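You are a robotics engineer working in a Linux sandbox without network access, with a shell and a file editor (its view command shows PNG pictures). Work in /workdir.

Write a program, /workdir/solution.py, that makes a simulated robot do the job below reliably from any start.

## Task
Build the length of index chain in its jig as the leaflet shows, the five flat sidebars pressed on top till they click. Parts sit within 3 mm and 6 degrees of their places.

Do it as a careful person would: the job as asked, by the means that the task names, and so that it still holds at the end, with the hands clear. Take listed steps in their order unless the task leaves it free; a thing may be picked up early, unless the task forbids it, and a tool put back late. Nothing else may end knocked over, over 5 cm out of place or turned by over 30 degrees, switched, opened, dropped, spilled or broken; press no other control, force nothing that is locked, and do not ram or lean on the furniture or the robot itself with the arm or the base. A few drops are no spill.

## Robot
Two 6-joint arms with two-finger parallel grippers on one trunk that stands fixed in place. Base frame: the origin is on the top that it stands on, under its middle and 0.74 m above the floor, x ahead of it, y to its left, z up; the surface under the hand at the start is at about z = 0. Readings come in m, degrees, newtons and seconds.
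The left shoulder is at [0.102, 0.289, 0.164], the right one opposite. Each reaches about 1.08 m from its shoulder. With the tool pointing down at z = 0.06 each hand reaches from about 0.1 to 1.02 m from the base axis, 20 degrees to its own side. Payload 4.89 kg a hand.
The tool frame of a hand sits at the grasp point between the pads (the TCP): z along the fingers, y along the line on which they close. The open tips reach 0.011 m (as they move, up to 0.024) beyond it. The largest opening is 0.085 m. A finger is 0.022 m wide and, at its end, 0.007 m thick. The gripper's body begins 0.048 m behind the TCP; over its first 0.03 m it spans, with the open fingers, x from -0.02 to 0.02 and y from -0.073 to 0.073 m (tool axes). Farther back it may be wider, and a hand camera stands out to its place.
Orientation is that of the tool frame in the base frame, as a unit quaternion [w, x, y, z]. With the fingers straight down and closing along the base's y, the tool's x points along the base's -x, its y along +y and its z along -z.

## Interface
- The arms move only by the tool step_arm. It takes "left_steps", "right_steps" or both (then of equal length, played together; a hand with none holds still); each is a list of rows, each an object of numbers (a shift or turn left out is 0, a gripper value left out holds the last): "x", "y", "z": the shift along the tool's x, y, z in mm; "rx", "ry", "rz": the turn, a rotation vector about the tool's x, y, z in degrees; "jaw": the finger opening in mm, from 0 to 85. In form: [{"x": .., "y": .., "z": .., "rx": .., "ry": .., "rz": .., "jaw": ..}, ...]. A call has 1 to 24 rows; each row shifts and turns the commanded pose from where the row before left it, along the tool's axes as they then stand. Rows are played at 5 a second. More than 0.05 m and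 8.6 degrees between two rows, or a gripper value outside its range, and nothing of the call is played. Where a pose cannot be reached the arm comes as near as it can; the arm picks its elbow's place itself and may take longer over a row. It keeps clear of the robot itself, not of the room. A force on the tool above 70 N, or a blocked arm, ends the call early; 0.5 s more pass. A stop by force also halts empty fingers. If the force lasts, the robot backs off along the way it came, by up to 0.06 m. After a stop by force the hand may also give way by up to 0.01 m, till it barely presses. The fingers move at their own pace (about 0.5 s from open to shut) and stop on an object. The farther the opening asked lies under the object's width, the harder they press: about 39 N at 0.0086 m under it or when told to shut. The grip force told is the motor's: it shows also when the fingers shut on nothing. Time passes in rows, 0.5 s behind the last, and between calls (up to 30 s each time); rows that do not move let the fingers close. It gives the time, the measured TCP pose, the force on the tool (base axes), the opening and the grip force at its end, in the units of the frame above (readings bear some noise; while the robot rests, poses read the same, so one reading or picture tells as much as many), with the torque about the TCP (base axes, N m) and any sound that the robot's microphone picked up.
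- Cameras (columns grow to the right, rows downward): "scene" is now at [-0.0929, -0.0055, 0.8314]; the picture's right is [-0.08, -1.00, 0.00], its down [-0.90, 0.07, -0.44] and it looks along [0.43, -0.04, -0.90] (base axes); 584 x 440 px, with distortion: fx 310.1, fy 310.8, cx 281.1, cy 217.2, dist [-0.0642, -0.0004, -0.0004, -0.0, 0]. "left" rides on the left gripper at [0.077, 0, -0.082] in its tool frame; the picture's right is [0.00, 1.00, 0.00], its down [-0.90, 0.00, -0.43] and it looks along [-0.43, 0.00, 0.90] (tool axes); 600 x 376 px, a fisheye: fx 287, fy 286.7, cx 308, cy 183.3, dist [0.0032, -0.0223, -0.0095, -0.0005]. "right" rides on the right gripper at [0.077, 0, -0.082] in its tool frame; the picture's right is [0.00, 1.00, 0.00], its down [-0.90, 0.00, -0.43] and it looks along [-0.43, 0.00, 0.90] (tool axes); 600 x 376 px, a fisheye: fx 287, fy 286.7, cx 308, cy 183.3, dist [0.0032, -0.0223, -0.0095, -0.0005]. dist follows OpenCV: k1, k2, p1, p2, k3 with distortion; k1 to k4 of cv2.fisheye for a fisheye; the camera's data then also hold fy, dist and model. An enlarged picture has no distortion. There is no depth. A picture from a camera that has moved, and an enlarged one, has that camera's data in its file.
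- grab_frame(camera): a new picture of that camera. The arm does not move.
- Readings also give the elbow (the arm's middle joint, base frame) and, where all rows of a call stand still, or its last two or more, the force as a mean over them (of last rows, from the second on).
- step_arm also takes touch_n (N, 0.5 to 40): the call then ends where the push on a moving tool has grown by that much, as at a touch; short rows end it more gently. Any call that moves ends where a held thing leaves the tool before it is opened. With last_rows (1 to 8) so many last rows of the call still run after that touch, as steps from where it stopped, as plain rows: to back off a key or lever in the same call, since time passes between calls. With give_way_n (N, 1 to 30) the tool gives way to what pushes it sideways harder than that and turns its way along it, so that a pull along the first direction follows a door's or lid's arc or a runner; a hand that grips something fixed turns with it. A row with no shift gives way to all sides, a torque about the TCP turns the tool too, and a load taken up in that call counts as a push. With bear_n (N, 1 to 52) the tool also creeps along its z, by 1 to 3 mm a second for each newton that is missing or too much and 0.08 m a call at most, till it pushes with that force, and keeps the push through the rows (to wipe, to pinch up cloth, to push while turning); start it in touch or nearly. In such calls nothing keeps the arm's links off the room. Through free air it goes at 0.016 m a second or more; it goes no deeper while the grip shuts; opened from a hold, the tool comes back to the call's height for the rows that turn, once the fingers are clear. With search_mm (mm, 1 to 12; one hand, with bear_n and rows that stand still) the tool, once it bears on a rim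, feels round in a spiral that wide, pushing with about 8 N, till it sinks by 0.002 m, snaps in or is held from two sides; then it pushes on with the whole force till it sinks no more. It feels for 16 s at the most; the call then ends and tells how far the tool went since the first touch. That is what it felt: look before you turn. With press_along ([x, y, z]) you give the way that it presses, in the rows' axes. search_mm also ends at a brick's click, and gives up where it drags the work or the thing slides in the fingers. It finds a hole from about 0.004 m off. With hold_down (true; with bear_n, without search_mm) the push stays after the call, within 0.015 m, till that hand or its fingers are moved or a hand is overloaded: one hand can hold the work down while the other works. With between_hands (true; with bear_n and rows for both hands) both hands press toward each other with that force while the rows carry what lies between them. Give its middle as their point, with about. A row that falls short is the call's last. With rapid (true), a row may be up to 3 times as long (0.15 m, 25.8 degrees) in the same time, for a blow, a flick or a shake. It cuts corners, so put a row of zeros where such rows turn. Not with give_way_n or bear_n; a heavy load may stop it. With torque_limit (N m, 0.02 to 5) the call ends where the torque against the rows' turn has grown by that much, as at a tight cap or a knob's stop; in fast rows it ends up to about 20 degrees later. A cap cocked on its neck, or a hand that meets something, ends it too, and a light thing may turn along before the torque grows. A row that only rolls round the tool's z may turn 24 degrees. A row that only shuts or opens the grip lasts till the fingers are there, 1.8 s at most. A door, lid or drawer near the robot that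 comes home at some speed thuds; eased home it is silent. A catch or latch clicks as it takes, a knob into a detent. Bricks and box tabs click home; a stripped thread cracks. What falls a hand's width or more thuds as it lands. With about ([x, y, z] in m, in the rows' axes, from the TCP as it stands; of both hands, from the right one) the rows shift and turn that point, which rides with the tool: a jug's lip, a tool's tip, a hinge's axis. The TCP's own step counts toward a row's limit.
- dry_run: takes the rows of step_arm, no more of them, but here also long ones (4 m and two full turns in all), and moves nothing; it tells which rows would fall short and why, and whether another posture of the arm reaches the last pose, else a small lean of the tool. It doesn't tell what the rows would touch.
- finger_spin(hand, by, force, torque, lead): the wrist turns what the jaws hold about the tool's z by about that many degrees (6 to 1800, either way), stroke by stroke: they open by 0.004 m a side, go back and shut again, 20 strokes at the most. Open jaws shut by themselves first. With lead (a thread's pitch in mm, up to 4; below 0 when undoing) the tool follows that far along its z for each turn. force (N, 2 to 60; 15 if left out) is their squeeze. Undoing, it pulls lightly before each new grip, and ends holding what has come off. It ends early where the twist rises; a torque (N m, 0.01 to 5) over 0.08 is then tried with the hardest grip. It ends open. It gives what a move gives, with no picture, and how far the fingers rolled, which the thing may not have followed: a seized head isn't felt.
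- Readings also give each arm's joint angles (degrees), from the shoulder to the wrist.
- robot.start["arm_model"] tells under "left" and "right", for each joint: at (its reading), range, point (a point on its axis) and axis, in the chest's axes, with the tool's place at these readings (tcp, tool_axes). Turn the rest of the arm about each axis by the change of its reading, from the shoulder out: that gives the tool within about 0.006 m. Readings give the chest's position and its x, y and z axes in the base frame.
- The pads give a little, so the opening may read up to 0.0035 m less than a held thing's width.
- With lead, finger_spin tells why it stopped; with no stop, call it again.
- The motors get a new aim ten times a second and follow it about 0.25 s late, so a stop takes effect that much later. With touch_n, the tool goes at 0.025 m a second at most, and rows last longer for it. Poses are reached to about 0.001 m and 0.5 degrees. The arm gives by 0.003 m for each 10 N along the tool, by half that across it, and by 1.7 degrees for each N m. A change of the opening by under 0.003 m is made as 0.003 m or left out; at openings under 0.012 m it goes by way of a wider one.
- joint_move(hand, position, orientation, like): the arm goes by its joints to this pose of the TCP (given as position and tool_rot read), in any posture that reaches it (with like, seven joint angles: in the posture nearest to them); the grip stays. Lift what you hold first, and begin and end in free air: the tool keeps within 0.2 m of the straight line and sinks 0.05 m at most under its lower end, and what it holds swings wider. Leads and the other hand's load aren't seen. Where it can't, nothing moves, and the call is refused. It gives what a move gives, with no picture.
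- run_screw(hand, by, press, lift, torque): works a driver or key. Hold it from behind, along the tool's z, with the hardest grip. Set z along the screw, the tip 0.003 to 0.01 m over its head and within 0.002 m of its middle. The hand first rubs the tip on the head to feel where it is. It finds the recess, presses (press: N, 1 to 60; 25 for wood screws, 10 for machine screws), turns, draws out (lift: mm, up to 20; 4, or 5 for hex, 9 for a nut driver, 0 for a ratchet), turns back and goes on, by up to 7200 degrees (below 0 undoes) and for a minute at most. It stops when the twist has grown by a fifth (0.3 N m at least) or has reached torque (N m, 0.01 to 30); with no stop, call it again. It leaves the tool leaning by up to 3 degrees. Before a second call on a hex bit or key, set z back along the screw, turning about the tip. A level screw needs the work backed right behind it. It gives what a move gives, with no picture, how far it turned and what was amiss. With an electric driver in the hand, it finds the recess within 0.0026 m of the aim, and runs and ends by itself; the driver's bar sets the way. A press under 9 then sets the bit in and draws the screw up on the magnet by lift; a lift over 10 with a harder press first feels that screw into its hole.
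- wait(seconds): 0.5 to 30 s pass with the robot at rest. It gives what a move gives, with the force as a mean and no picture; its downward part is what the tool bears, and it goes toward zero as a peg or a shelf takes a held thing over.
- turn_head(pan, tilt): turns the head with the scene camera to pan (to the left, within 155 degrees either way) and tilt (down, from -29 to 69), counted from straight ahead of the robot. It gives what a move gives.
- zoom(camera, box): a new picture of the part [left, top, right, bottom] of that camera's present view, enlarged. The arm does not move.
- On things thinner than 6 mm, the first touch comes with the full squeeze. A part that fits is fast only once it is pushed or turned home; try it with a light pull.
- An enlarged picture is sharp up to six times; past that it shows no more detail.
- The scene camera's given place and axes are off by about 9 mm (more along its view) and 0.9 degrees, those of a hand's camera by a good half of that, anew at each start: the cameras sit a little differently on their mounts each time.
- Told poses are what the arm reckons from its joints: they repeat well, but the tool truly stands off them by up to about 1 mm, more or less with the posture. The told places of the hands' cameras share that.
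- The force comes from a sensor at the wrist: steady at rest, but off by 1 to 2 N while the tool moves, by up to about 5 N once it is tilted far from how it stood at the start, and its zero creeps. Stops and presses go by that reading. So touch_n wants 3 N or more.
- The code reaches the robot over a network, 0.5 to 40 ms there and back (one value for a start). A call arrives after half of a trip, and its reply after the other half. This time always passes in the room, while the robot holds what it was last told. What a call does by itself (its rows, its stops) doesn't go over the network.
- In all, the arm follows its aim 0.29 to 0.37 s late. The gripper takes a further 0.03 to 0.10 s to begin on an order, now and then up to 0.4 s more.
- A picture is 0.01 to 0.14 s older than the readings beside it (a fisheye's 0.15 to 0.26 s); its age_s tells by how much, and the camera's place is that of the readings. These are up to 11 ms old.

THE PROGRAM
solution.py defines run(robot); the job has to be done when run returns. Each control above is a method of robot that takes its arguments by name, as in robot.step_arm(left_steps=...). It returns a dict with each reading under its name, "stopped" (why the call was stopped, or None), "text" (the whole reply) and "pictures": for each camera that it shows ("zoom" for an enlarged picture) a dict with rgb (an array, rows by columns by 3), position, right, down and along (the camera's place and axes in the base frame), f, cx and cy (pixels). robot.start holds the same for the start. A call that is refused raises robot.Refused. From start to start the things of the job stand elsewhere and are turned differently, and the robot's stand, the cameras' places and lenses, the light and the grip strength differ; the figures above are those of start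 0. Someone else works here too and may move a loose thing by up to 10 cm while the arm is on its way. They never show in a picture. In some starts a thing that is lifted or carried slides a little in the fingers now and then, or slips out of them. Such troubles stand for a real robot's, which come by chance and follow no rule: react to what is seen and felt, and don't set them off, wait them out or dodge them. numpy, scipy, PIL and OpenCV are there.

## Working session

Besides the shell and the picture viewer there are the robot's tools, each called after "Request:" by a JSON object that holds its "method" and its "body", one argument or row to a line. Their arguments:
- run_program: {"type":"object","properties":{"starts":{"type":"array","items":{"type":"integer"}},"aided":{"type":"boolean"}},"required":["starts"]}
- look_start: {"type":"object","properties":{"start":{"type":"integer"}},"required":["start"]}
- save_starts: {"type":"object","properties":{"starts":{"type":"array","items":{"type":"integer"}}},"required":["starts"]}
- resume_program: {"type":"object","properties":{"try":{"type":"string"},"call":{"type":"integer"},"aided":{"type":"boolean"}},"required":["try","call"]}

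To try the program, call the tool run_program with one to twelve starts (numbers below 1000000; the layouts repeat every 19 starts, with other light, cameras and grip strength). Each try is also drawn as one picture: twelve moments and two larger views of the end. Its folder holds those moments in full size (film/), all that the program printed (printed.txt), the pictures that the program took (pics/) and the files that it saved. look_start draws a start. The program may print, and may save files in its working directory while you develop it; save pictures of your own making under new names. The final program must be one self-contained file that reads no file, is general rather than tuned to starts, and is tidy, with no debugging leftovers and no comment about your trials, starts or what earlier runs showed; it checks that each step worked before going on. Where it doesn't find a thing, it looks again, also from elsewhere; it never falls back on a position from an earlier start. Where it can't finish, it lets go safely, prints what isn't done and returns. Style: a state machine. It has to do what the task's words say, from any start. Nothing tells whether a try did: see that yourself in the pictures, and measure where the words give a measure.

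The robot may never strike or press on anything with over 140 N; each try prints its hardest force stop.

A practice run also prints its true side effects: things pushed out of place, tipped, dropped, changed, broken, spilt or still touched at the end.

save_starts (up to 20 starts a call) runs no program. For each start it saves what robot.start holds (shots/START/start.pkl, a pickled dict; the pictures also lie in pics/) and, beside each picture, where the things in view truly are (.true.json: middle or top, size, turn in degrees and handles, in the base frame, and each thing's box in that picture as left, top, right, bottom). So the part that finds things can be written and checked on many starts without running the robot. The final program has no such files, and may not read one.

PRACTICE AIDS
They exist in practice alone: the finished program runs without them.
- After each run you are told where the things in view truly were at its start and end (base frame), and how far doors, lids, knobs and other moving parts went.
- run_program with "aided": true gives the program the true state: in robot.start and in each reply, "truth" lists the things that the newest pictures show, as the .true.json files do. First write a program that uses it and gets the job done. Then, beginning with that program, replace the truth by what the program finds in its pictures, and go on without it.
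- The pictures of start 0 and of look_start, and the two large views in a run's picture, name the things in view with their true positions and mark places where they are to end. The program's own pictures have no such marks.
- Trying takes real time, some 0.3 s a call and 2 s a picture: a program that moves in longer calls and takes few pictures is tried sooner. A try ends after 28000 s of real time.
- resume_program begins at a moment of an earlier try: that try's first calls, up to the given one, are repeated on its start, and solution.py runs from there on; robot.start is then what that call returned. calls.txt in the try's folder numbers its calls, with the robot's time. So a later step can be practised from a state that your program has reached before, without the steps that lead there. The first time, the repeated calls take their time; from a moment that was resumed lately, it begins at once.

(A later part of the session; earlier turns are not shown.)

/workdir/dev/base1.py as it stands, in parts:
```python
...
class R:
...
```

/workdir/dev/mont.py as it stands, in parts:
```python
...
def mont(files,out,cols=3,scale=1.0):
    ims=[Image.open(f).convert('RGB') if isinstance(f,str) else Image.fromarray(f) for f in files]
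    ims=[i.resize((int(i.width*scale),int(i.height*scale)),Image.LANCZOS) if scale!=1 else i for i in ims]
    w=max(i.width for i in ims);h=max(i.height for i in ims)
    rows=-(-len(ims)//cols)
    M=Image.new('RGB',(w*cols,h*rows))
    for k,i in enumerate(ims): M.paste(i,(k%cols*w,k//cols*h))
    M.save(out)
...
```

View /workdir/tmp/a.png

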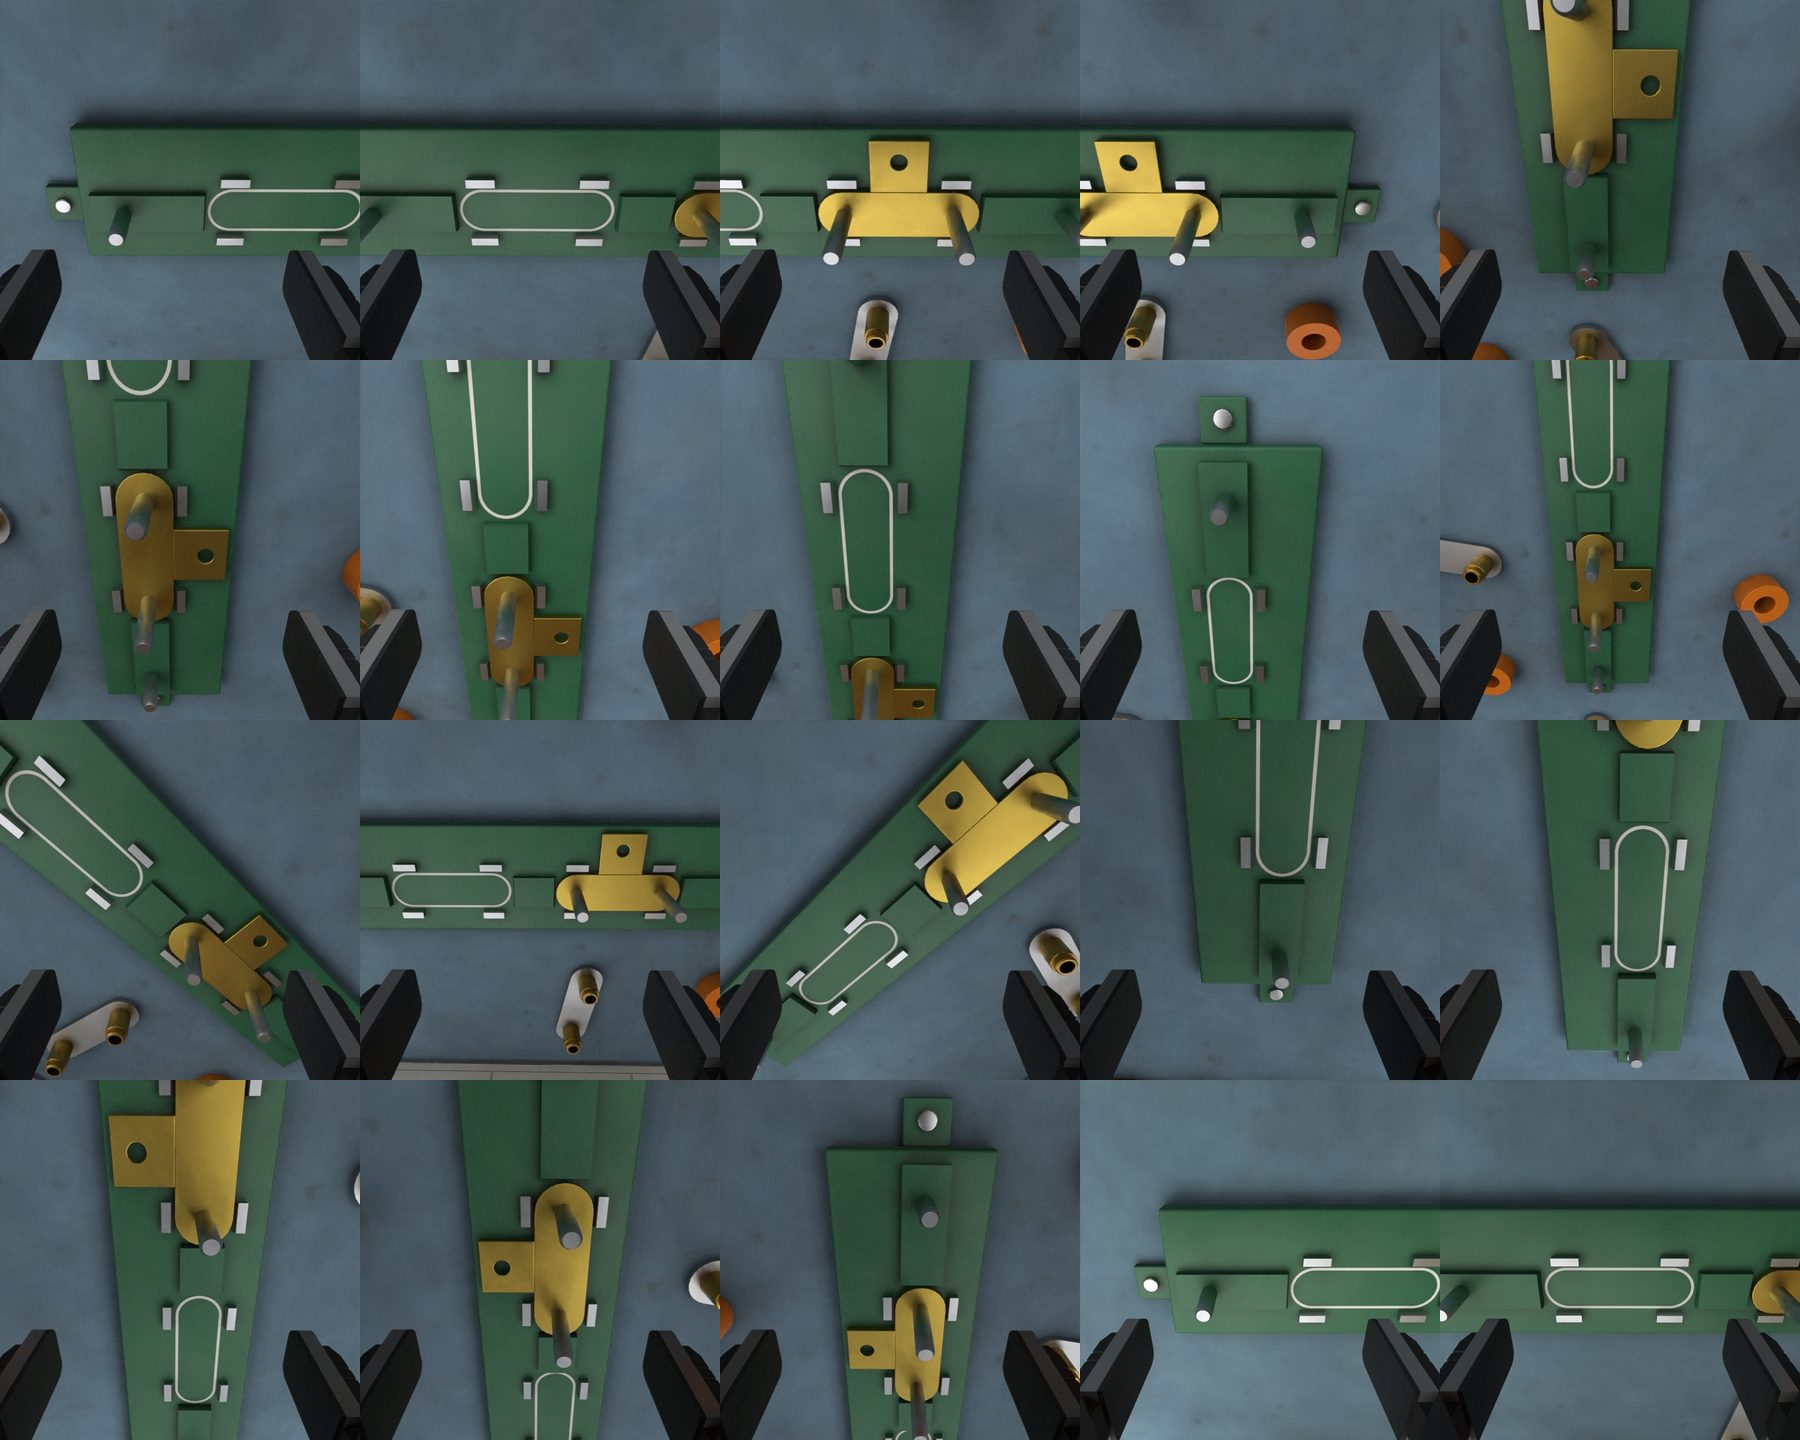

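```bash
cd /workdir; cat > dev/vis0.py <<'E'
import pickle, numpy as np, cv2
from scipy.spatial.transform import Rotation as Rot
from scipy.optimize import least_squares
np.set_printoptions(precision=3,suppress=True,linewidth=200)
class Cam:
    def __init__(s,p,corr=None):
        s.p=p; s.rgb=p['rgb']; 
        M=np.column_stack([p['right'],p['down'],p['along']]); s.R0=Rot.from_matrix(M).as_matrix(); s.t0=np.array(p['position'])*1000
        s.f=p['f']; s.fy=p.get('fy',p['f']); s.c=np.array([p['cx'],p['cy']]); s.model=p.get('model'); s.dist=p.get('dist')
        s.set(np.zeros(6) if corr is None else corr)
    def set(s,c):
        s.R=s.R0@Rot.from_rotvec(c[3:6],degrees=True).as_matrix(); s.t=s.t0+s.R0@c[:3]; return s
    def project(s,P):
        Q=(P-s.t)@s.R; z=np.maximum(Q[...,2:],1e-3); xy=Q[...,:2]/z
        if s.model=='fisheye':
            r=np.maximum(np.linalg.norm(Q[...,:2],axis=-1,keepdims=True),1e-9); th=np.arctan2(r,Q[...,2:]); k=s.dist; t2=th*th
            xy=Q[...,:2]/r*th*(1+t2*(k[0]+t2*(k[1]+t2*(k[2]+t2*k[3]))))
        elif s.model=='radial':
            k=s.dist; r2=np.minimum((xy**2).sum(-1,keepdims=True),3); xy=xy*(1+k[0]*r2+k[1]*r2*r2)
        return xy*[s.f,s.fy]+s.c
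    def hit(s,uv,z):
        d=np.append((np.array(uv)-s.c)/s.f,1)@s.R.T; return s.t+d*(z-s.t[2])/d[2]
def place(pose,P):
    a=np.radians(pose[3]); c,s_=np.cos(a),np.sin(a)
    return P@np.array([[c,s_,0],[-s_,c,0],[0,0,1]])+pose[:3]
def ortho(cam,pose,xr,yr,z,res):
    X,Y=np.meshgrid(np.arange(xr[0],xr[1],res),np.arange(yr[1],yr[0],-res))
    uv=cam.project(place(pose,np.dstack([X,Y,X*0+z]))).astype(np.float32)
    return cv2.remap(cam.rgb,uv[...,0],uv[...,1],cv2.INTER_CUBIC)
def grid(im,xr,yr,res,step=10):
    im=im.copy()
    for x in range(int(np.ceil(xr[0]/step))*step,int(xr[1]),step):
        u=int(round((x-xr[0])/res)); im[:,u]=im[:,u]*0.6+100; cv2.putText(im,str(x),(u+1,12),0,0.35,(255,255,0))
    for y in range(int(np.ceil(yr[0]/step))*step,int(yr[1]),step):
        v=min(int(round((yr[1]-y)/res)),len(im)-1); im[v]=im[v]*0.6+100; cv2.putText(im,str(y),(1,v-1),0,0.35,(255,255,0))
    return im
E
cat > tmp/t2.py <<'E'
import sys; sys.path.insert(0,'dev')
from vis0 import *; from mont import mont
log=pickle.load(open('runs/005_start0/log.pkl','rb'))
pose=np.array([325,-20.5,0,-90.])
ims=[]
for i,z in[(0,12),(1,12),(2,16.8),(3,12),(7,12),(8,12)]:
    c=Cam(log[i][1]); xr={0:(20,220),1:(-40,160),2:(-160,40),3:(-220,-20),7:(-40,160),8:(20,220)}[i]
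    ims.append(grid(ortho(c,pose,xr,(-65,45),z,0.22),xr,(-65,45),0.22))
mont(ims,'tmp/a.png',2)
for n,p,r,cmd in log[:36]:
    h=n.split()[1]; q=r[h+'_tool_rot']; Rt=Rot.from_quat([*q[1:],q[0]]).as_matrix(); c=Cam(p)
    print(h,Rt.T@(c.t-np.array(r[h+'_position'])*1000),Rot.from_matrix(Rt.T@c.R@Rot.from_matrix(np.array([[0,1,0],[-.9025,0,-.4307],[-.4307,0,.9025]])).as_matrix()).as_rotvec(degrees=True),r[h+'_joint angles'],p['f'],p['cx'],p['cy'])
E
python3 tmp/t2.py
```

```text
right [ 76.601   0.547 -80.4  ] [ 0.042 -0.031 -0.062] [24.8, -6.0, 0.0, 136.5, 130.5, 90.0, 24.9] 507.9 294.5 308.5
right [ 76.702   0.685 -80.702] [-0.013 -0.02  -0.077] [33.4, 1.2, 0.0, 129.6, 130.8, 90.1, 33.5] 507.9 294.5 308.5
right [ 76.601   0.386 -80.401] [-0.024 -0.033 -0.103] [45.5, 14.5, 0.0, 113.8, 128.3, 90.1, 45.6] 507.9 294.5 308.5
right [ 76.901   0.585 -80.501] [ 0.001 -0.023 -0.079] [50.5, 21.8, 0.0, 103.5, 125.2, 90.1, 50.5] 507.9 294.5 308.5
right [ 76.186  -0.186 -80.508] [-0.021  0.084 -0.038] [49.7, 20.7, 0.0, 105.1, 125.8, 89.9, -40.3] 507.9 294.5 308.5
right [ 75.986  -0.202 -80.108] [-0.015  0.063 -0.123] [45.3, 14.5, 0.0, 113.9, 128.4, 89.8, -44.6] 507.9 294.5 308.5
right [ 76.486  -0.303 -80.209] [-0.039  0.068 -0.138] [40.1, 8.2, 0.0, 121.9, 130.0, 89.8, -49.8] 507.9 294.5 308.5
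right [ 76.086  -0.002 -80.508] [-0.015  0.043 -0.138] [33.3, 1.3, 0.0, 129.6, 130.9, 89.8, -56.7] 507.9 294.5 308.5
right [ 76.485  -0.403 -80.609] [-0.016  0.063 -0.145] [24.8, -5.9, 0.0, 136.4, 130.4, 89.8, -65.2] 507.9 294.5 308.5
right [ 76.213  -0.202 -80.392] [-0.026 -0.032 -0.131] [40.3, 2.9, 0.0, 117.0, 119.9, 89.9, -49.7] 507.9 294.5 308.5
right [ 76.728   0.17  -80.358] [ 0.118  0.003 -0.096] [40.3, 6.3, 0.0, 120.4, 126.6, 90.0, -4.8] 507.9 294.5 308.5
right [ 76.58    0.647 -80.607] [ 0.053  0.073 -0.093] [40.3, 2.8, 0.0, 117.2, 120.2, 90.1, 40.4] 507.9 294.5 308.5
right [ 77.377   0.17  -80.32 ] [-0.012 -0.023 -0.163] [40.3, 6.4, 0.0, 120.2, 126.4, 90.1, 85.4] 507.9 294.5 308.5
right [ 77.24    0.404 -80.273] [0.002 0.011 0.007] [24.6, -6.1, 0.0, 136.5, 130.4, 89.7, 114.5] 507.9 294.5 308.5
right [ 77.386   0.205 -80.41 ] [-0.012 -0.039 -0.009] [33.4, 1.4, 0.0, 129.4, 130.6, 90.0, 123.2] 507.9 294.5 308.5
right [ 77.485   0.406 -80.41 ] [-0.007 -0.027  0.007] [40.3, 8.3, 0.0, 121.7, 129.8, 90.0, 130.2] 507.9 294.5 308.5
right [ 77.486   0.205 -80.61 ] [-0.023 -0.021 -0.009] [45.4, 14.7, 0.0, 113.7, 128.2, 90.0, 135.3] 507.9 294.5 308.5
right [ 77.687   0.006 -80.31 ] [-0.021 -0.021 -0.01 ] [49.8, 20.7, 0.0, 105.0, 125.6, 90.0, 139.6] 507.9 294.5 308.5
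left [ 75.9    -0.337 -81.301] [0.125 0.005 0.002] [52.8, 26.0, 0.0, 97.3, 123.2, 90.0, 52.8] 507.9 294.5 308.5
left [ 75.9  -0.4 -81.1] [ 0.066 -0.008  0.001] [48.7, 19.1, 0.0, 107.6, 126.8, 90.0, 48.7] 507.9 294.5 308.5
left [ 75.8    -0.463 -81.399] [-0.032  0.     0.007] [38.3, 6.1, 0.0, 124.5, 130.7, 90.0, 38.2] 507.9 294.5 308.5
left [ 75.899  -0.352 -81.4  ] [ 0.1   -0.    -0.101] [30.4, -1.4, 0.0, 132.5, 131.1, 90.0, 30.3] 507.9 294.5 308.5
left [ 77.152  -0.804 -81.629] [-0.002  0.153  0.021] [31.6, -0.2, 0.0, 131.3, 130.9, 90.1, 121.4] 507.9 294.5 308.5
left [ 77.251  -1.123 -81.23 ] [ 0.016  0.133 -0.089] [38.4, 6.2, 0.0, 124.4, 130.4, 90.1, 128.1] 507.9 294.5 308.5
left [ 77.35   -1.224 -81.33 ] [ 0.013  0.129 -0.077] [43.9, 12.5, 0.0, 116.6, 128.9, 90.1, 133.6] 507.9 294.5 308.5
left [ 77.25   -1.023 -81.43 ] [-0.003  0.109 -0.072] [48.8, 19.3, 0.0, 107.2, 126.3, 90.1, 138.5] 507.9 294.5 308.5
left [ 77.349  -1.123 -81.63 ] [ 0.007  0.116 -0.073] [52.8, 26.0, 0.0, 97.1, 122.9, 90.0, 142.5] 507.9 294.5 308.5
left [ 77.379  -1.223 -81.111] [ 0.018  0.055 -0.097] [43.9, 7.5, 0.0, 112.2, 119.5, 90.0, 133.6] 507.9 294.5 308.5
left [ 76.386  -1.093 -81.421] [ 0.037  0.017 -0.142] [43.9, 10.7, 0.0, 115.2, 125.8, 90.0, 89.0] 507.9 294.5 308.5
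left [ 75.8  -0.3 -81.1] [ 0.107 -0.015 -0.046] [43.8, 7.4, 0.0, 112.2, 119.7, 90.0, 43.8] 507.9 294.5 308.5
left [ 76.236   0.483 -81.161] [ 0.052 -0.068 -0.046] [43.8, 10.7, 0.0, 115.2, 125.7, 90.0, -1.2] 507.9 294.5 308.5
left [ 76.589   1.168 -81.41 ] [ 0.032 -0.014 -0.079] [52.8, 25.9, 0.0, 97.4, 123.2, 89.8, -37.4] 507.9 294.5 308.5
left [ 76.273   0.854 -81.519] [-0.035 -0.002 -0.139] [48.7, 19.1, 0.0, 107.6, 126.7, 89.8, -41.4] 507.9 294.5 308.5
left [ 76.356   1.285 -81.227] [ 0.054  0.082 -0.012] [43.8, 12.4, 0.0, 116.8, 129.2, 89.8, -46.3] 507.9 294.5 308.5
left [ 76.558   0.868 -81.527] [ 0.035  0.084 -0.157] [38.2, 6.2, 0.0, 124.4, 130.6, 89.8, -51.8] 507.9 294.5 308.5
left [ 76.671   1.071 -81.221] [-0.048 -0.012  0.002] [31.4, -0.3, 0.0, 131.4, 131.1, 89.8, -58.6] 507.9 294.5 308.5
```

View /workdir/tmp/a.png

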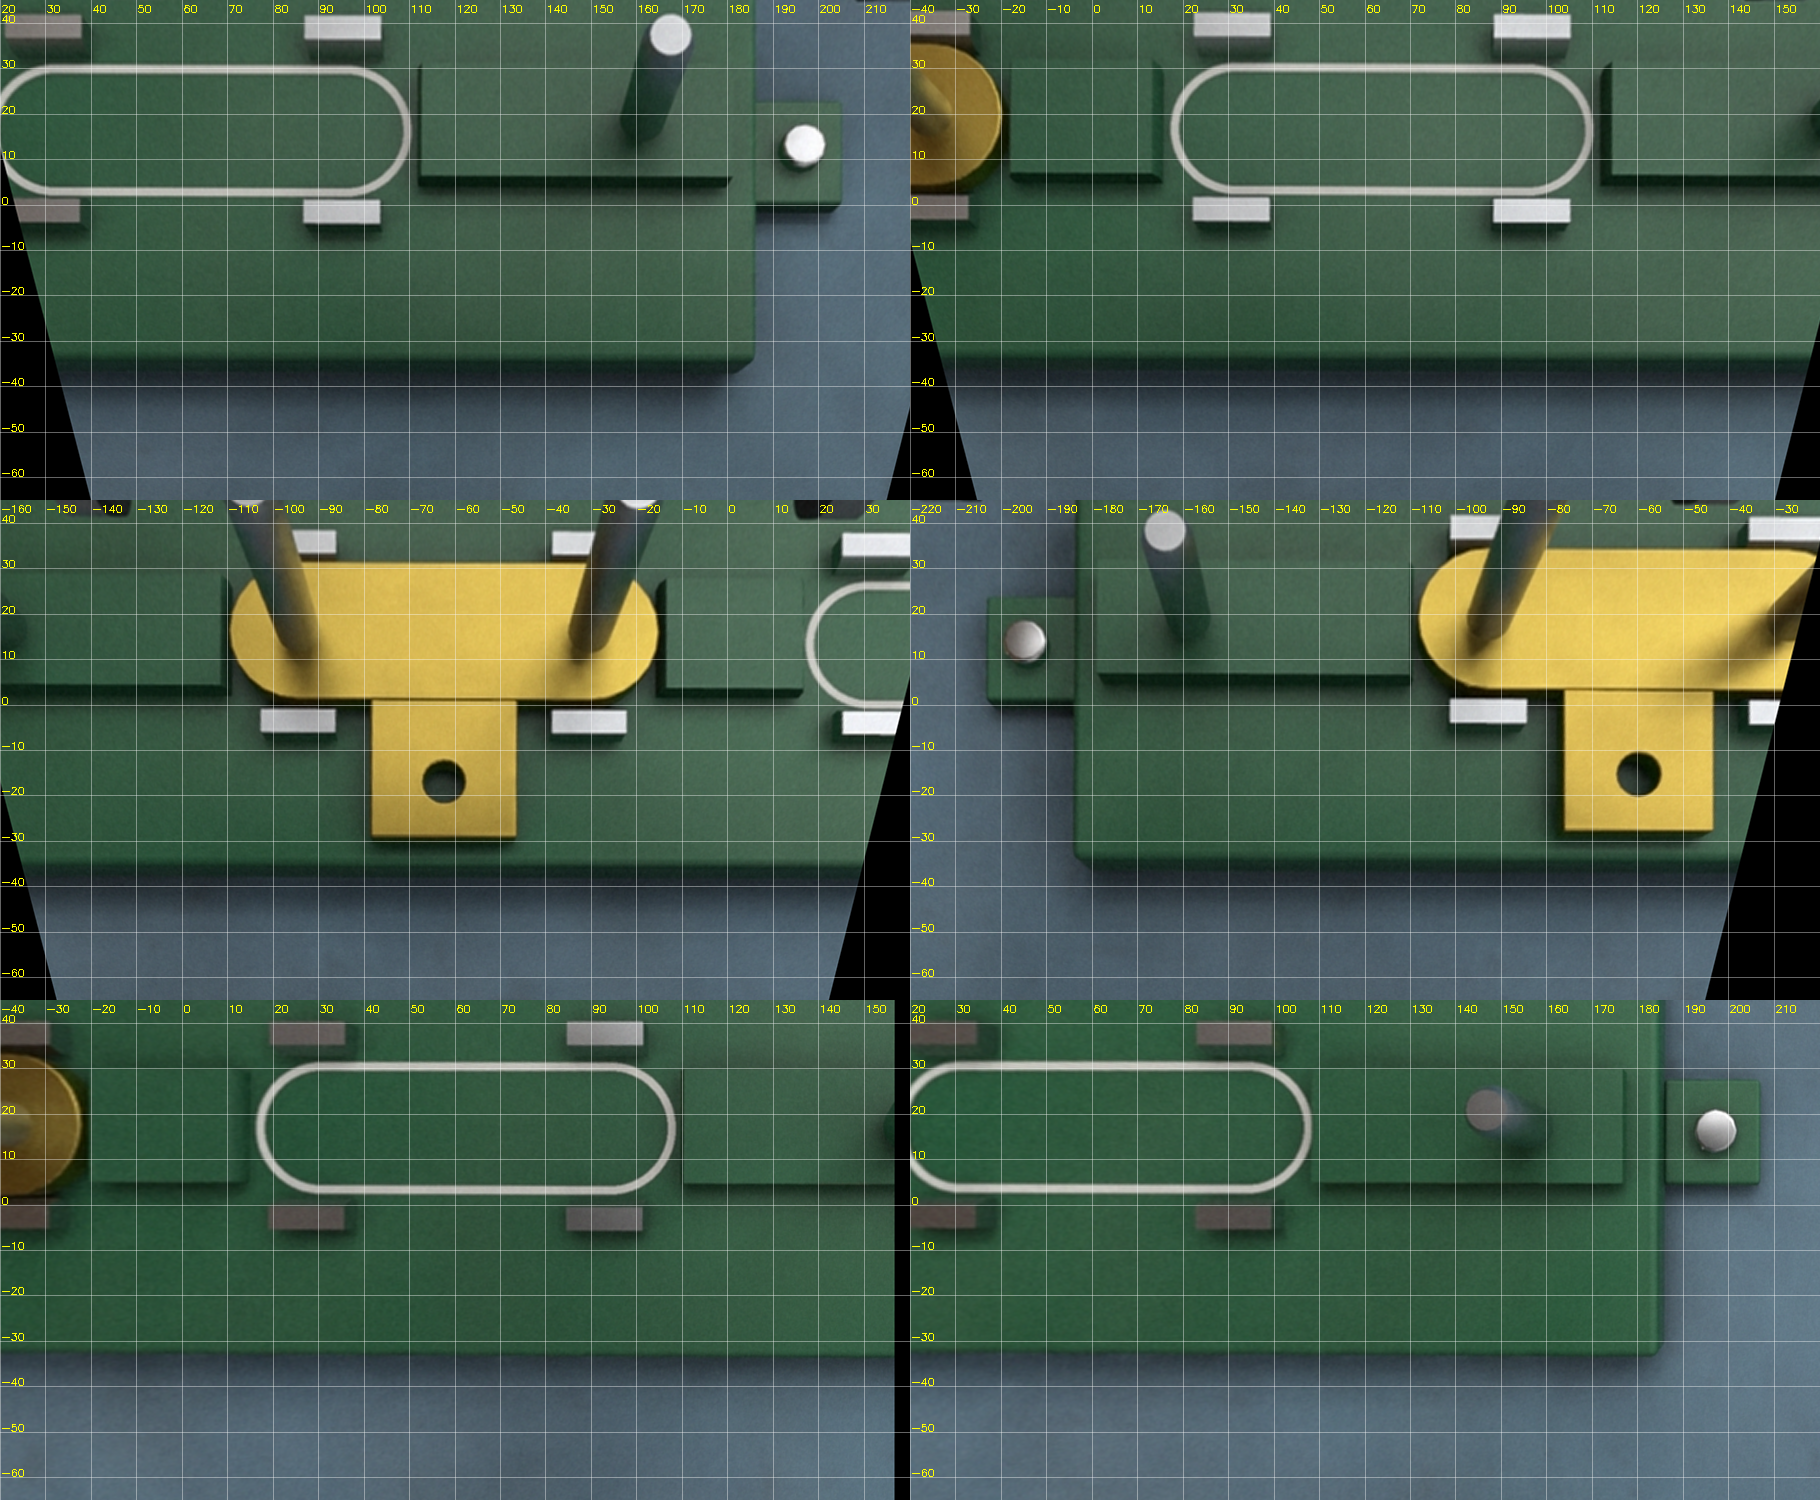

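```bash
cd /workdir; cat >> dev/vis0.py <<'E'

def circle(x,y,z,r,n=24,a0=0,a1=360):
    a=np.radians(a0+(a1-a0)*(np.arange(n)+.5)/n); c,s=np.cos(a),np.sin(a)
    return np.stack([x+r*c,y+r*s,z+0*a,-s,c,0*a],1)
def line(p,q,n,margin=0.):
    p,q=np.array(p,float),np.array(q,float); d=(q-p)/np.linalg.norm(q-p); p=p+margin*d;q=q-margin*d
    t=(np.arange(n)[:,None]+.5)/n
    return np.hstack([p+t*(q-p),np.tile(d,(n,1))])
def stadium(x,z,r,h=31.75,n=16,m=16,y=0):
    return np.vstack([circle(x+h,y,z,r,n,-90,90),line((x+h,y+r,z),(x-h,y+r,z),m),circle(x-h,y,z,r,n,90,270),line((x-h,y-r,z),(x+h,y-r,z),m)])
def rect(x0,x1,y0,y1,z,n,m,margin=1):
    return np.vstack([line((x0,y0,z),(x1,y0,z),n,margin),line((x1,y0,z),(x1,y1,z),m,margin),line((x1,y1,z),(x0,y1,z),n,margin),line((x0,y1,z),(x0,y0,z),m,margin)])
def placeE(pose,E):
    return np.hstack([place(pose,E[:,:3]),place(np.array([0,0,0,pose[3]]),E[:,3:])])
from scipy.ndimage import gaussian_filter1d
def find_edges(cam,E,reach,pol=None,sig=1.0):
    """returns q,n,strength,ok; n is the outward normal of ccw curves seen from above"""
    uv=cam.project(E[:,:3]); t=cam.project(E[:,:3]+.1*E[:,3:])-uv; t/=np.linalg.norm(t,axis=1,keepdims=True)+1e-12
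    n=np.stack([-t[:,1],t[:,0]],1)
    s=np.arange(-reach-3,reach+3.01,.5)
    img=cam.rgb.astype(np.float32); prof=0
    for a in(-1,0,1):
        g=(uv[:,None]+s[None,:,None]*n[:,None]+a*t[:,None]).astype(np.float32)
        prof=prof+cv2.remap(img,g[...,0],g[...,1],cv2.INTER_CUBIC)/3
    d=gaussian_filter1d(prof,sig*2,axis=1,order=1)*2
    m=np.sqrt((d**2).mean(2))
    if pol is not None:
        l=d.mean(2)*pol[:,None]; m=np.where(pol[:,None]!=0,np.maximum(l,0),m)
    pk=np.zeros_like(m,bool); pk[:,6:-6]=(m[:,6:-6]>=m[:,5:-7])&(m[:,6:-6]>m[:,7:-5])
    sc=pk*np.sqrt(m)*np.exp(-.5*(s/(reach*.8))**2)
    i=np.clip(sc.argmax(1),1,len(s)-2); k=np.arange(len(E))
    a,b,c=m[k,i-1],m[k,i],m[k,i+1]
    off=s[i]+.25*(a-c)/np.minimum(a-2*b+c,-1e-6)
    H,W=img.shape[:2]
    ok=(sc[k,i]>0)&(b>1.5)&(uv[:,0]>reach+4)&(uv[:,0]<W-reach-5)&(uv[:,1]>reach+4)&(uv[:,1]<H-reach-5)
    return uv+off[:,None]*n,n,b,ok
def draw(cam,E,scale=2,q=None):
    im=cv2.resize(cam.rgb,None,fx=scale,fy=scale,interpolation=cv2.INTER_CUBIC)
    for u in (cam.project(E[:,:3])+.5)*scale-.5:
        if abs(u).max()<5000: cv2.circle(im,(int(u[0]*16),int(u[1]*16)),16,(255,0,0),-1,cv2.LINE_AA,4)
    return im
E
cat > tmp/ba.py <<'E'
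import sys; sys.path.insert(0,'dev')
from vis0 import *; from mont import mont
log=pickle.load(open('runs/005_start0/log.pkl','rb'))[:36]
S0=dict(ro=14.6,ri=12.8,oh=31.75,ox=63.5,gx=31.75,gl=8,gi=16.5,go=21.5,gz=18,gc=63.5,px=158.75,pr=3.7,pz=37,nr=3.7,nz=55,nx=31.75,dx=-63.5,dy=0,dr=15,dz=16.8,hy=-33,hr=4.7,lw=16,ly=-45,lz=16.8,jy0=-50,jy1=34,jx=185,jz=11)
names=list(S0)
def model(S):
    parts=[(stadium(S['ox'],12,S['ro'],S['oh']),-1),(stadium(S['ox'],12,S['ri'],S['oh']),1)]
    for c in(-1,1):
        for x in(-1,1):
            xc=c*S['gc']+x*S['gx']
            parts+=[(rect(xc-S['gl'],xc+S['gl'],S['gi'],S['go'],S['gz'],5,2),0),(rect(xc-S['gl'],xc+S['gl'],-S['go'],-S['gi'],S['gz'],5,2),0)]
        parts+=[(circle(c*S['px'],0,S['pz'],S['pr']),0),(circle(S['dx']+c*S['nx'],S['dy'],S['nz'],S['nr']),0)]
    d=stadium(S['dx'],S['dz'],S['dr'],y=S['dy'])
    parts+=[(d,0),(circle(S['dx'],S['hy'],S['lz'],S['hr']),0),(rect(S['dx']-S['lw'],S['dx']+S['lw'],S['ly'],-15,S['lz'],8,8)[np.r_[0:16,24:32]],0)]
    parts+=[(rect(-S['jx'],S['jx'],S['jy0'],S['jy1'],S['jz'],30,8),0)]
    return np.vstack([p for p,_ in parts]),np.concatenate([[k]*len(p) for p,k in parts]),np.concatenate([[i]*len(p) for i,(p,k) in enumerate(parts)])
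cams=[Cam(l[1]) for l in log]; hand=[int(l[0].endswith('left')) for l in log]
E,pol,idx=model(S0)
wt=np.where(idx==idx.max(),0.2,1.)
pose=np.array([341.5,-20.5,0,-90.])
# coarse per view
views=[]
for c in cams:
    g=cv2.GaussianBlur(c.rgb.astype(np.float32),(0,0),2); m=np.sqrt((cv2.Sobel(g,-1,1,0)**2+cv2.Sobel(g,-1,0,1)**2).mean(2)); m=np.sqrt(m)
    best=None
    for dz in(-6,-3,0,3,6):
      for dx in np.arange(-8,8.1,1):
        for dy in np.arange(-8,8.1,1):
            uv=c.project(place(pose+[dx,dy,dz,0],E[:,:3])).astype(np.float32)
            v=cv2.remap(m,uv[None,:,0],uv[None,:,1],cv2.INTER_LINEAR).sum()
            if best is None or v>best[0]: best=(v,dx,dy,dz)
    views.append(best[1:])
print(np.array(views).T)
pickle.dump((views),open('tmp/views.pkl','wb'))
ims=[draw(cams[i],placeE(pose+[*views[i],0],E),1) for i in(0,2,4,8,13,16)]
mont(ims,'tmp/a.png',3)
E
python3 tmp/ba.py
```

```text
[[ 0.  0.  0. -1.  1.  1.  1.  1.  1.  0.  0. -1. -2. -2. -2. -2. -2. -3.  2.  1.  1.  1. -1. -1. -1. -1. -1. -1.  0.  2.  1.  0.  0.  0.  0.  0.]
 [-1.  0. -1. -1.  0.  0.  0.  2.  3.  0. -1. -1. -1.  0.  0.  0.  0.  0.  0.  0.  0.  0.  1.  1.  1.  2.  2.  2.  2.  0. -1. -2. -2. -2. -2. -2.]
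 [ 0.  0.  0.  0.  0.  0.  0. -3. -3.  0.  0.  0.  0.  0.  0.  0.  0.  0. -6. -6. -6. -6. -6. -6. -6. -6. -6. -6. -6. -6. -6. -6. -6. -6. -6. -6.]]
```

View /workdir/tmp/a.png

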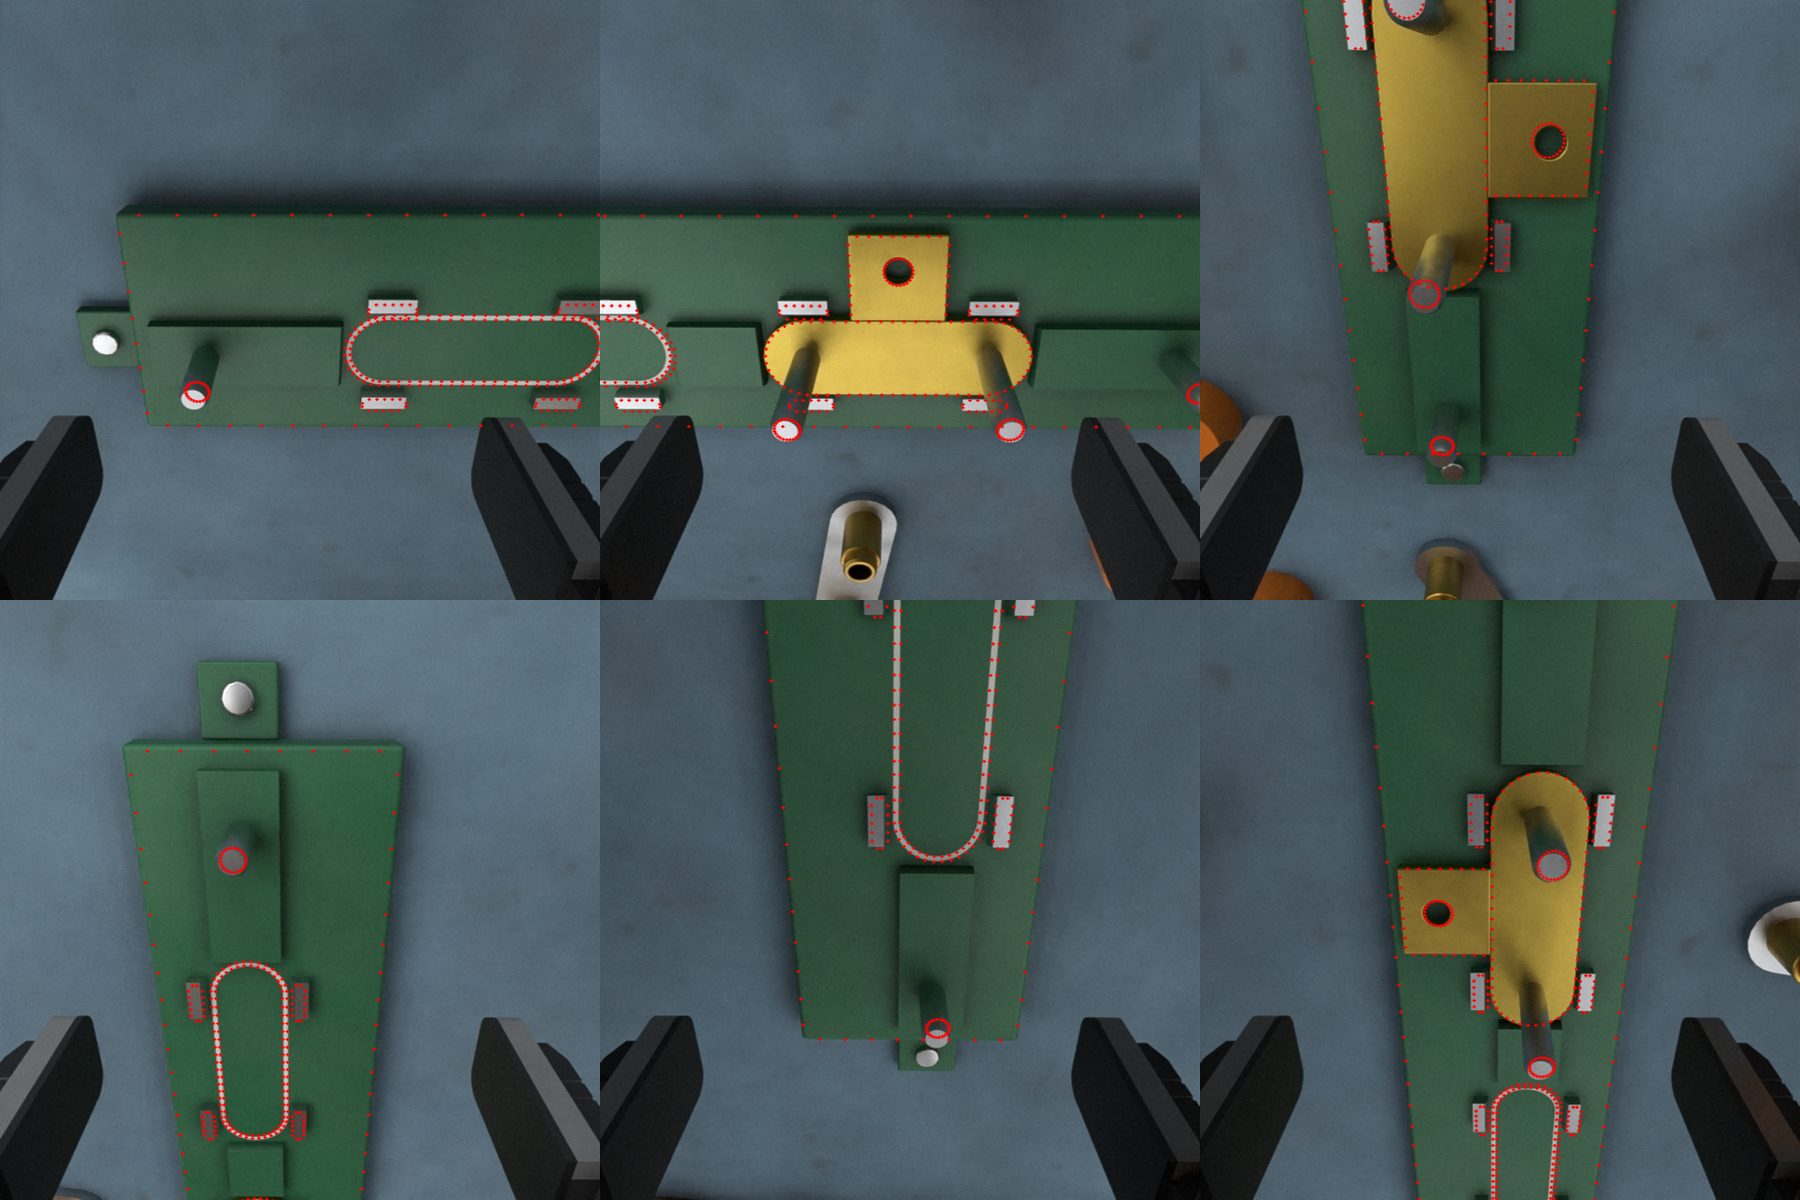

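```bash
cd /workdir; sed -i '/^# coarse per view/,$d' tmp/ba.py; cat >> tmp/ba.py <<'E'
S0.update(gi=18,go=23,pz=39.5,gz=17)
views=pickle.load(open('tmp/views.pkl','rb'))
x=np.concatenate([[S0[k] for k in names],np.zeros(12),pose,pose]); ns=len(names)
def unpack(x): return dict(zip(names,x[:ns])),x[ns:ns+12].reshape(2,6),x[ns+12:ns+20].reshape(2,4)
for it,reach in enumerate([6,6,4,3,3,2.5]):
    S,m,ps=unpack(x); E,pol,idx=model(S); obs=[]
    for i,c in enumerate(cams):
        c.set(m[hand[i]]); W=placeE(ps[hand[i]]+([*views[i],0] if it==0 else 0),E)
        obs.append(find_edges(c,W,reach,pol))
    def res(x):
        S,m,ps=unpack(x); E,_,_=model(S); out=[]
        for i,c in enumerate(cams):
            q,n,b,ok=obs[i]; c.set(m[hand[i]])
            out.append((((c.project(place(ps[hand[i]],E[ok,:3]))-q[ok])*n[ok]).sum(1))*wt[ok]*np.minimum(b[ok]/8,1))
        return np.concatenate(out+[(x[:ns]-[S0[k] for k in names])*0.05,[100*(S['px']-158.75)*0]])
    r=least_squares(res,x,loss='cauchy',f_scale=1. if it<2 else .4,max_nfev=15); x=r.x
    print(it,np.median(abs(r.fun)),len(r.fun))
S,m,ps=unpack(x); print({k:round(float(v),2) for k,v in S.items()}); print(m); print(ps)
E,pol,idx=model(S)
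for i,c in enumerate(cams):
    q,n,b,ok=obs[i]; c.set(m[hand[i]])
    f=lambda d:(((c.project(place(ps[hand[i]]+d,E[ok,:3]))-q[ok])*n[ok]).sum(1))*wt[ok]*np.minimum(b[ok]/8,1)
    r=least_squares(f,np.zeros(4),loss='cauchy',f_scale=.3); print(i,hand[i],r.x,np.median(abs(f(0))).round(2),np.median(abs(r.fun)).round(2))
ims=[draw(cams[i],placeE(ps[hand[i]],E),1) for i in(0,2,4,8,13,16)]
mont(ims,'tmp/a.png',3)
E
time python3 tmp/ba.py
```

```text
0 0.23200211462786932 11506
1 0.21403425917704635 11471
2 0.20053650278642693 11489
3 0.19753271631593214 11498
4 0.1966841385451944 11497
5 0.19581471308360543 11482
{'ro': 14.34, 'ri': 12.53, 'oh': 31.59, 'ox': 63.7, 'gx': 31.78, 'gl': 8.12, 'gi': 17.1, 'go': 22.14, 'gz': 16.16, 'gc': 63.58, 'px': 158.88, 'pr': 3.58, 'pz': 41.34, 'nr': 3.61, 'nz': 54.99, 'nx': 31.78, 'dx': -63.46, 'dy': 0.04, 'dr': 14.95, 'dz': 16.33, 'hy': -32.93, 'hr': 4.64, 'lw': 15.78, 'ly': -44.89, 'lz': 16.13, 'jy0': -49.15, 'jy1': 34.85, 'jx': 184.92, 'jz': 10.77}
[[  1.609   9.652 -22.906  -0.492  -0.034  -0.129]
 [ -0.484   5.339 -12.277   0.392   0.006   0.018]]
[[340.538 -20.028  27.178 -90.088]
 [340.773 -20.61    7.682 -90.018]]
0 0 [ 0.062  0.059 -0.049 -0.   ] 0.09 0.06
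1 0 [ 0.383  1.004  0.326 -0.083] 1.19 0.06
2 0 [ 0.036 -0.015  0.024 -0.035] 0.13 0.11
3 0 [ 0.114 -0.032 -0.141  0.02 ] 0.15 0.14
4 0 [-0.033 -0.059  0.254 -0.006] 0.16 0.1
5 0 [-0.017 -0.224 -0.143 -0.018] 0.27 0.17
6 0 [ 0.107 -0.081 -0.087 -0.001] 0.29 0.16
7 0 [-0.122  0.386 -0.31  -0.008] 0.46 0.11
8 0 [-0.033  0.223 -0.425  0.036] 0.13 0.1
9 0 [ 0.03   0.29   0.013 -0.035] 0.15 0.11
10 0 [-0.102 -0.059  0.009  0.035] 0.2 0.08
11 0 [ 0.039 -0.013 -0.01   0.021] 0.11 0.08
12 0 [ 0.029  0.04   0.063 -0.007] 0.12 0.1
13 0 [-0.091 -0.119 -0.228  0.056] 0.12 0.06
14 0 [-0.039  0.005  0.049 -0.022] 0.15 0.09
15 0 [ 0.128  0.098 -0.019 -0.026] 0.27 0.1
16 0 [-0.112  0.032  0.107 -0.02 ] 0.21 0.1
17 0 [-0.357  0.115 -0.198  0.025] 0.77 0.13
18 1 [0.13  0.023 0.05  0.033] 0.41 0.05
19 1 [-0.066  0.11  -0.068 -0.081] 0.35 0.07
20 1 [-0.042  0.092  0.082 -0.102] 0.22 0.11
21 1 [ 0.282 -0.21  -0.017 -0.006] 0.58 0.11
22 1 [-0.054 -0.162  0.245  0.007] 0.17 0.1
23 1 [-0.027 -0.289 -0.244  0.005] 0.38 0.16
24 1 [ 0.102 -0.254  0.097 -0.01 ] 0.32 0.14
25 1 [-0.205  0.14  -0.326  0.   ] 0.54 0.1
26 1 [-0.053 -0.123 -0.163  0.028] 0.14 0.08
27 1 [ 0.045  0.41  -0.046 -0.016] 0.19 0.1
28 1 [-0.007  0.059  0.157  0.008] 0.15 0.07
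29 1 [ 0.09   0.047 -0.121  0.003] 0.08 0.06
30 1 [-0.05   0.059 -0.117  0.007] 0.2 0.08
31 1 [-0.032  0.022  0.355  0.038] 0.18 0.07
32 1 [-0.025 -0.043  0.167 -0.013] 0.14 0.09
33 1 [-0.001  0.05  -0.056  0.012] 0.11 0.09
34 1 [-0.101 -0.038 -0.081 -0.009] 0.24 0.09
35 1 [ 0.077 -0.062 -0.134  0.008] 0.16 0.09
real	0m13.128s
user	0m18.577s
sys	0m0.191s
```

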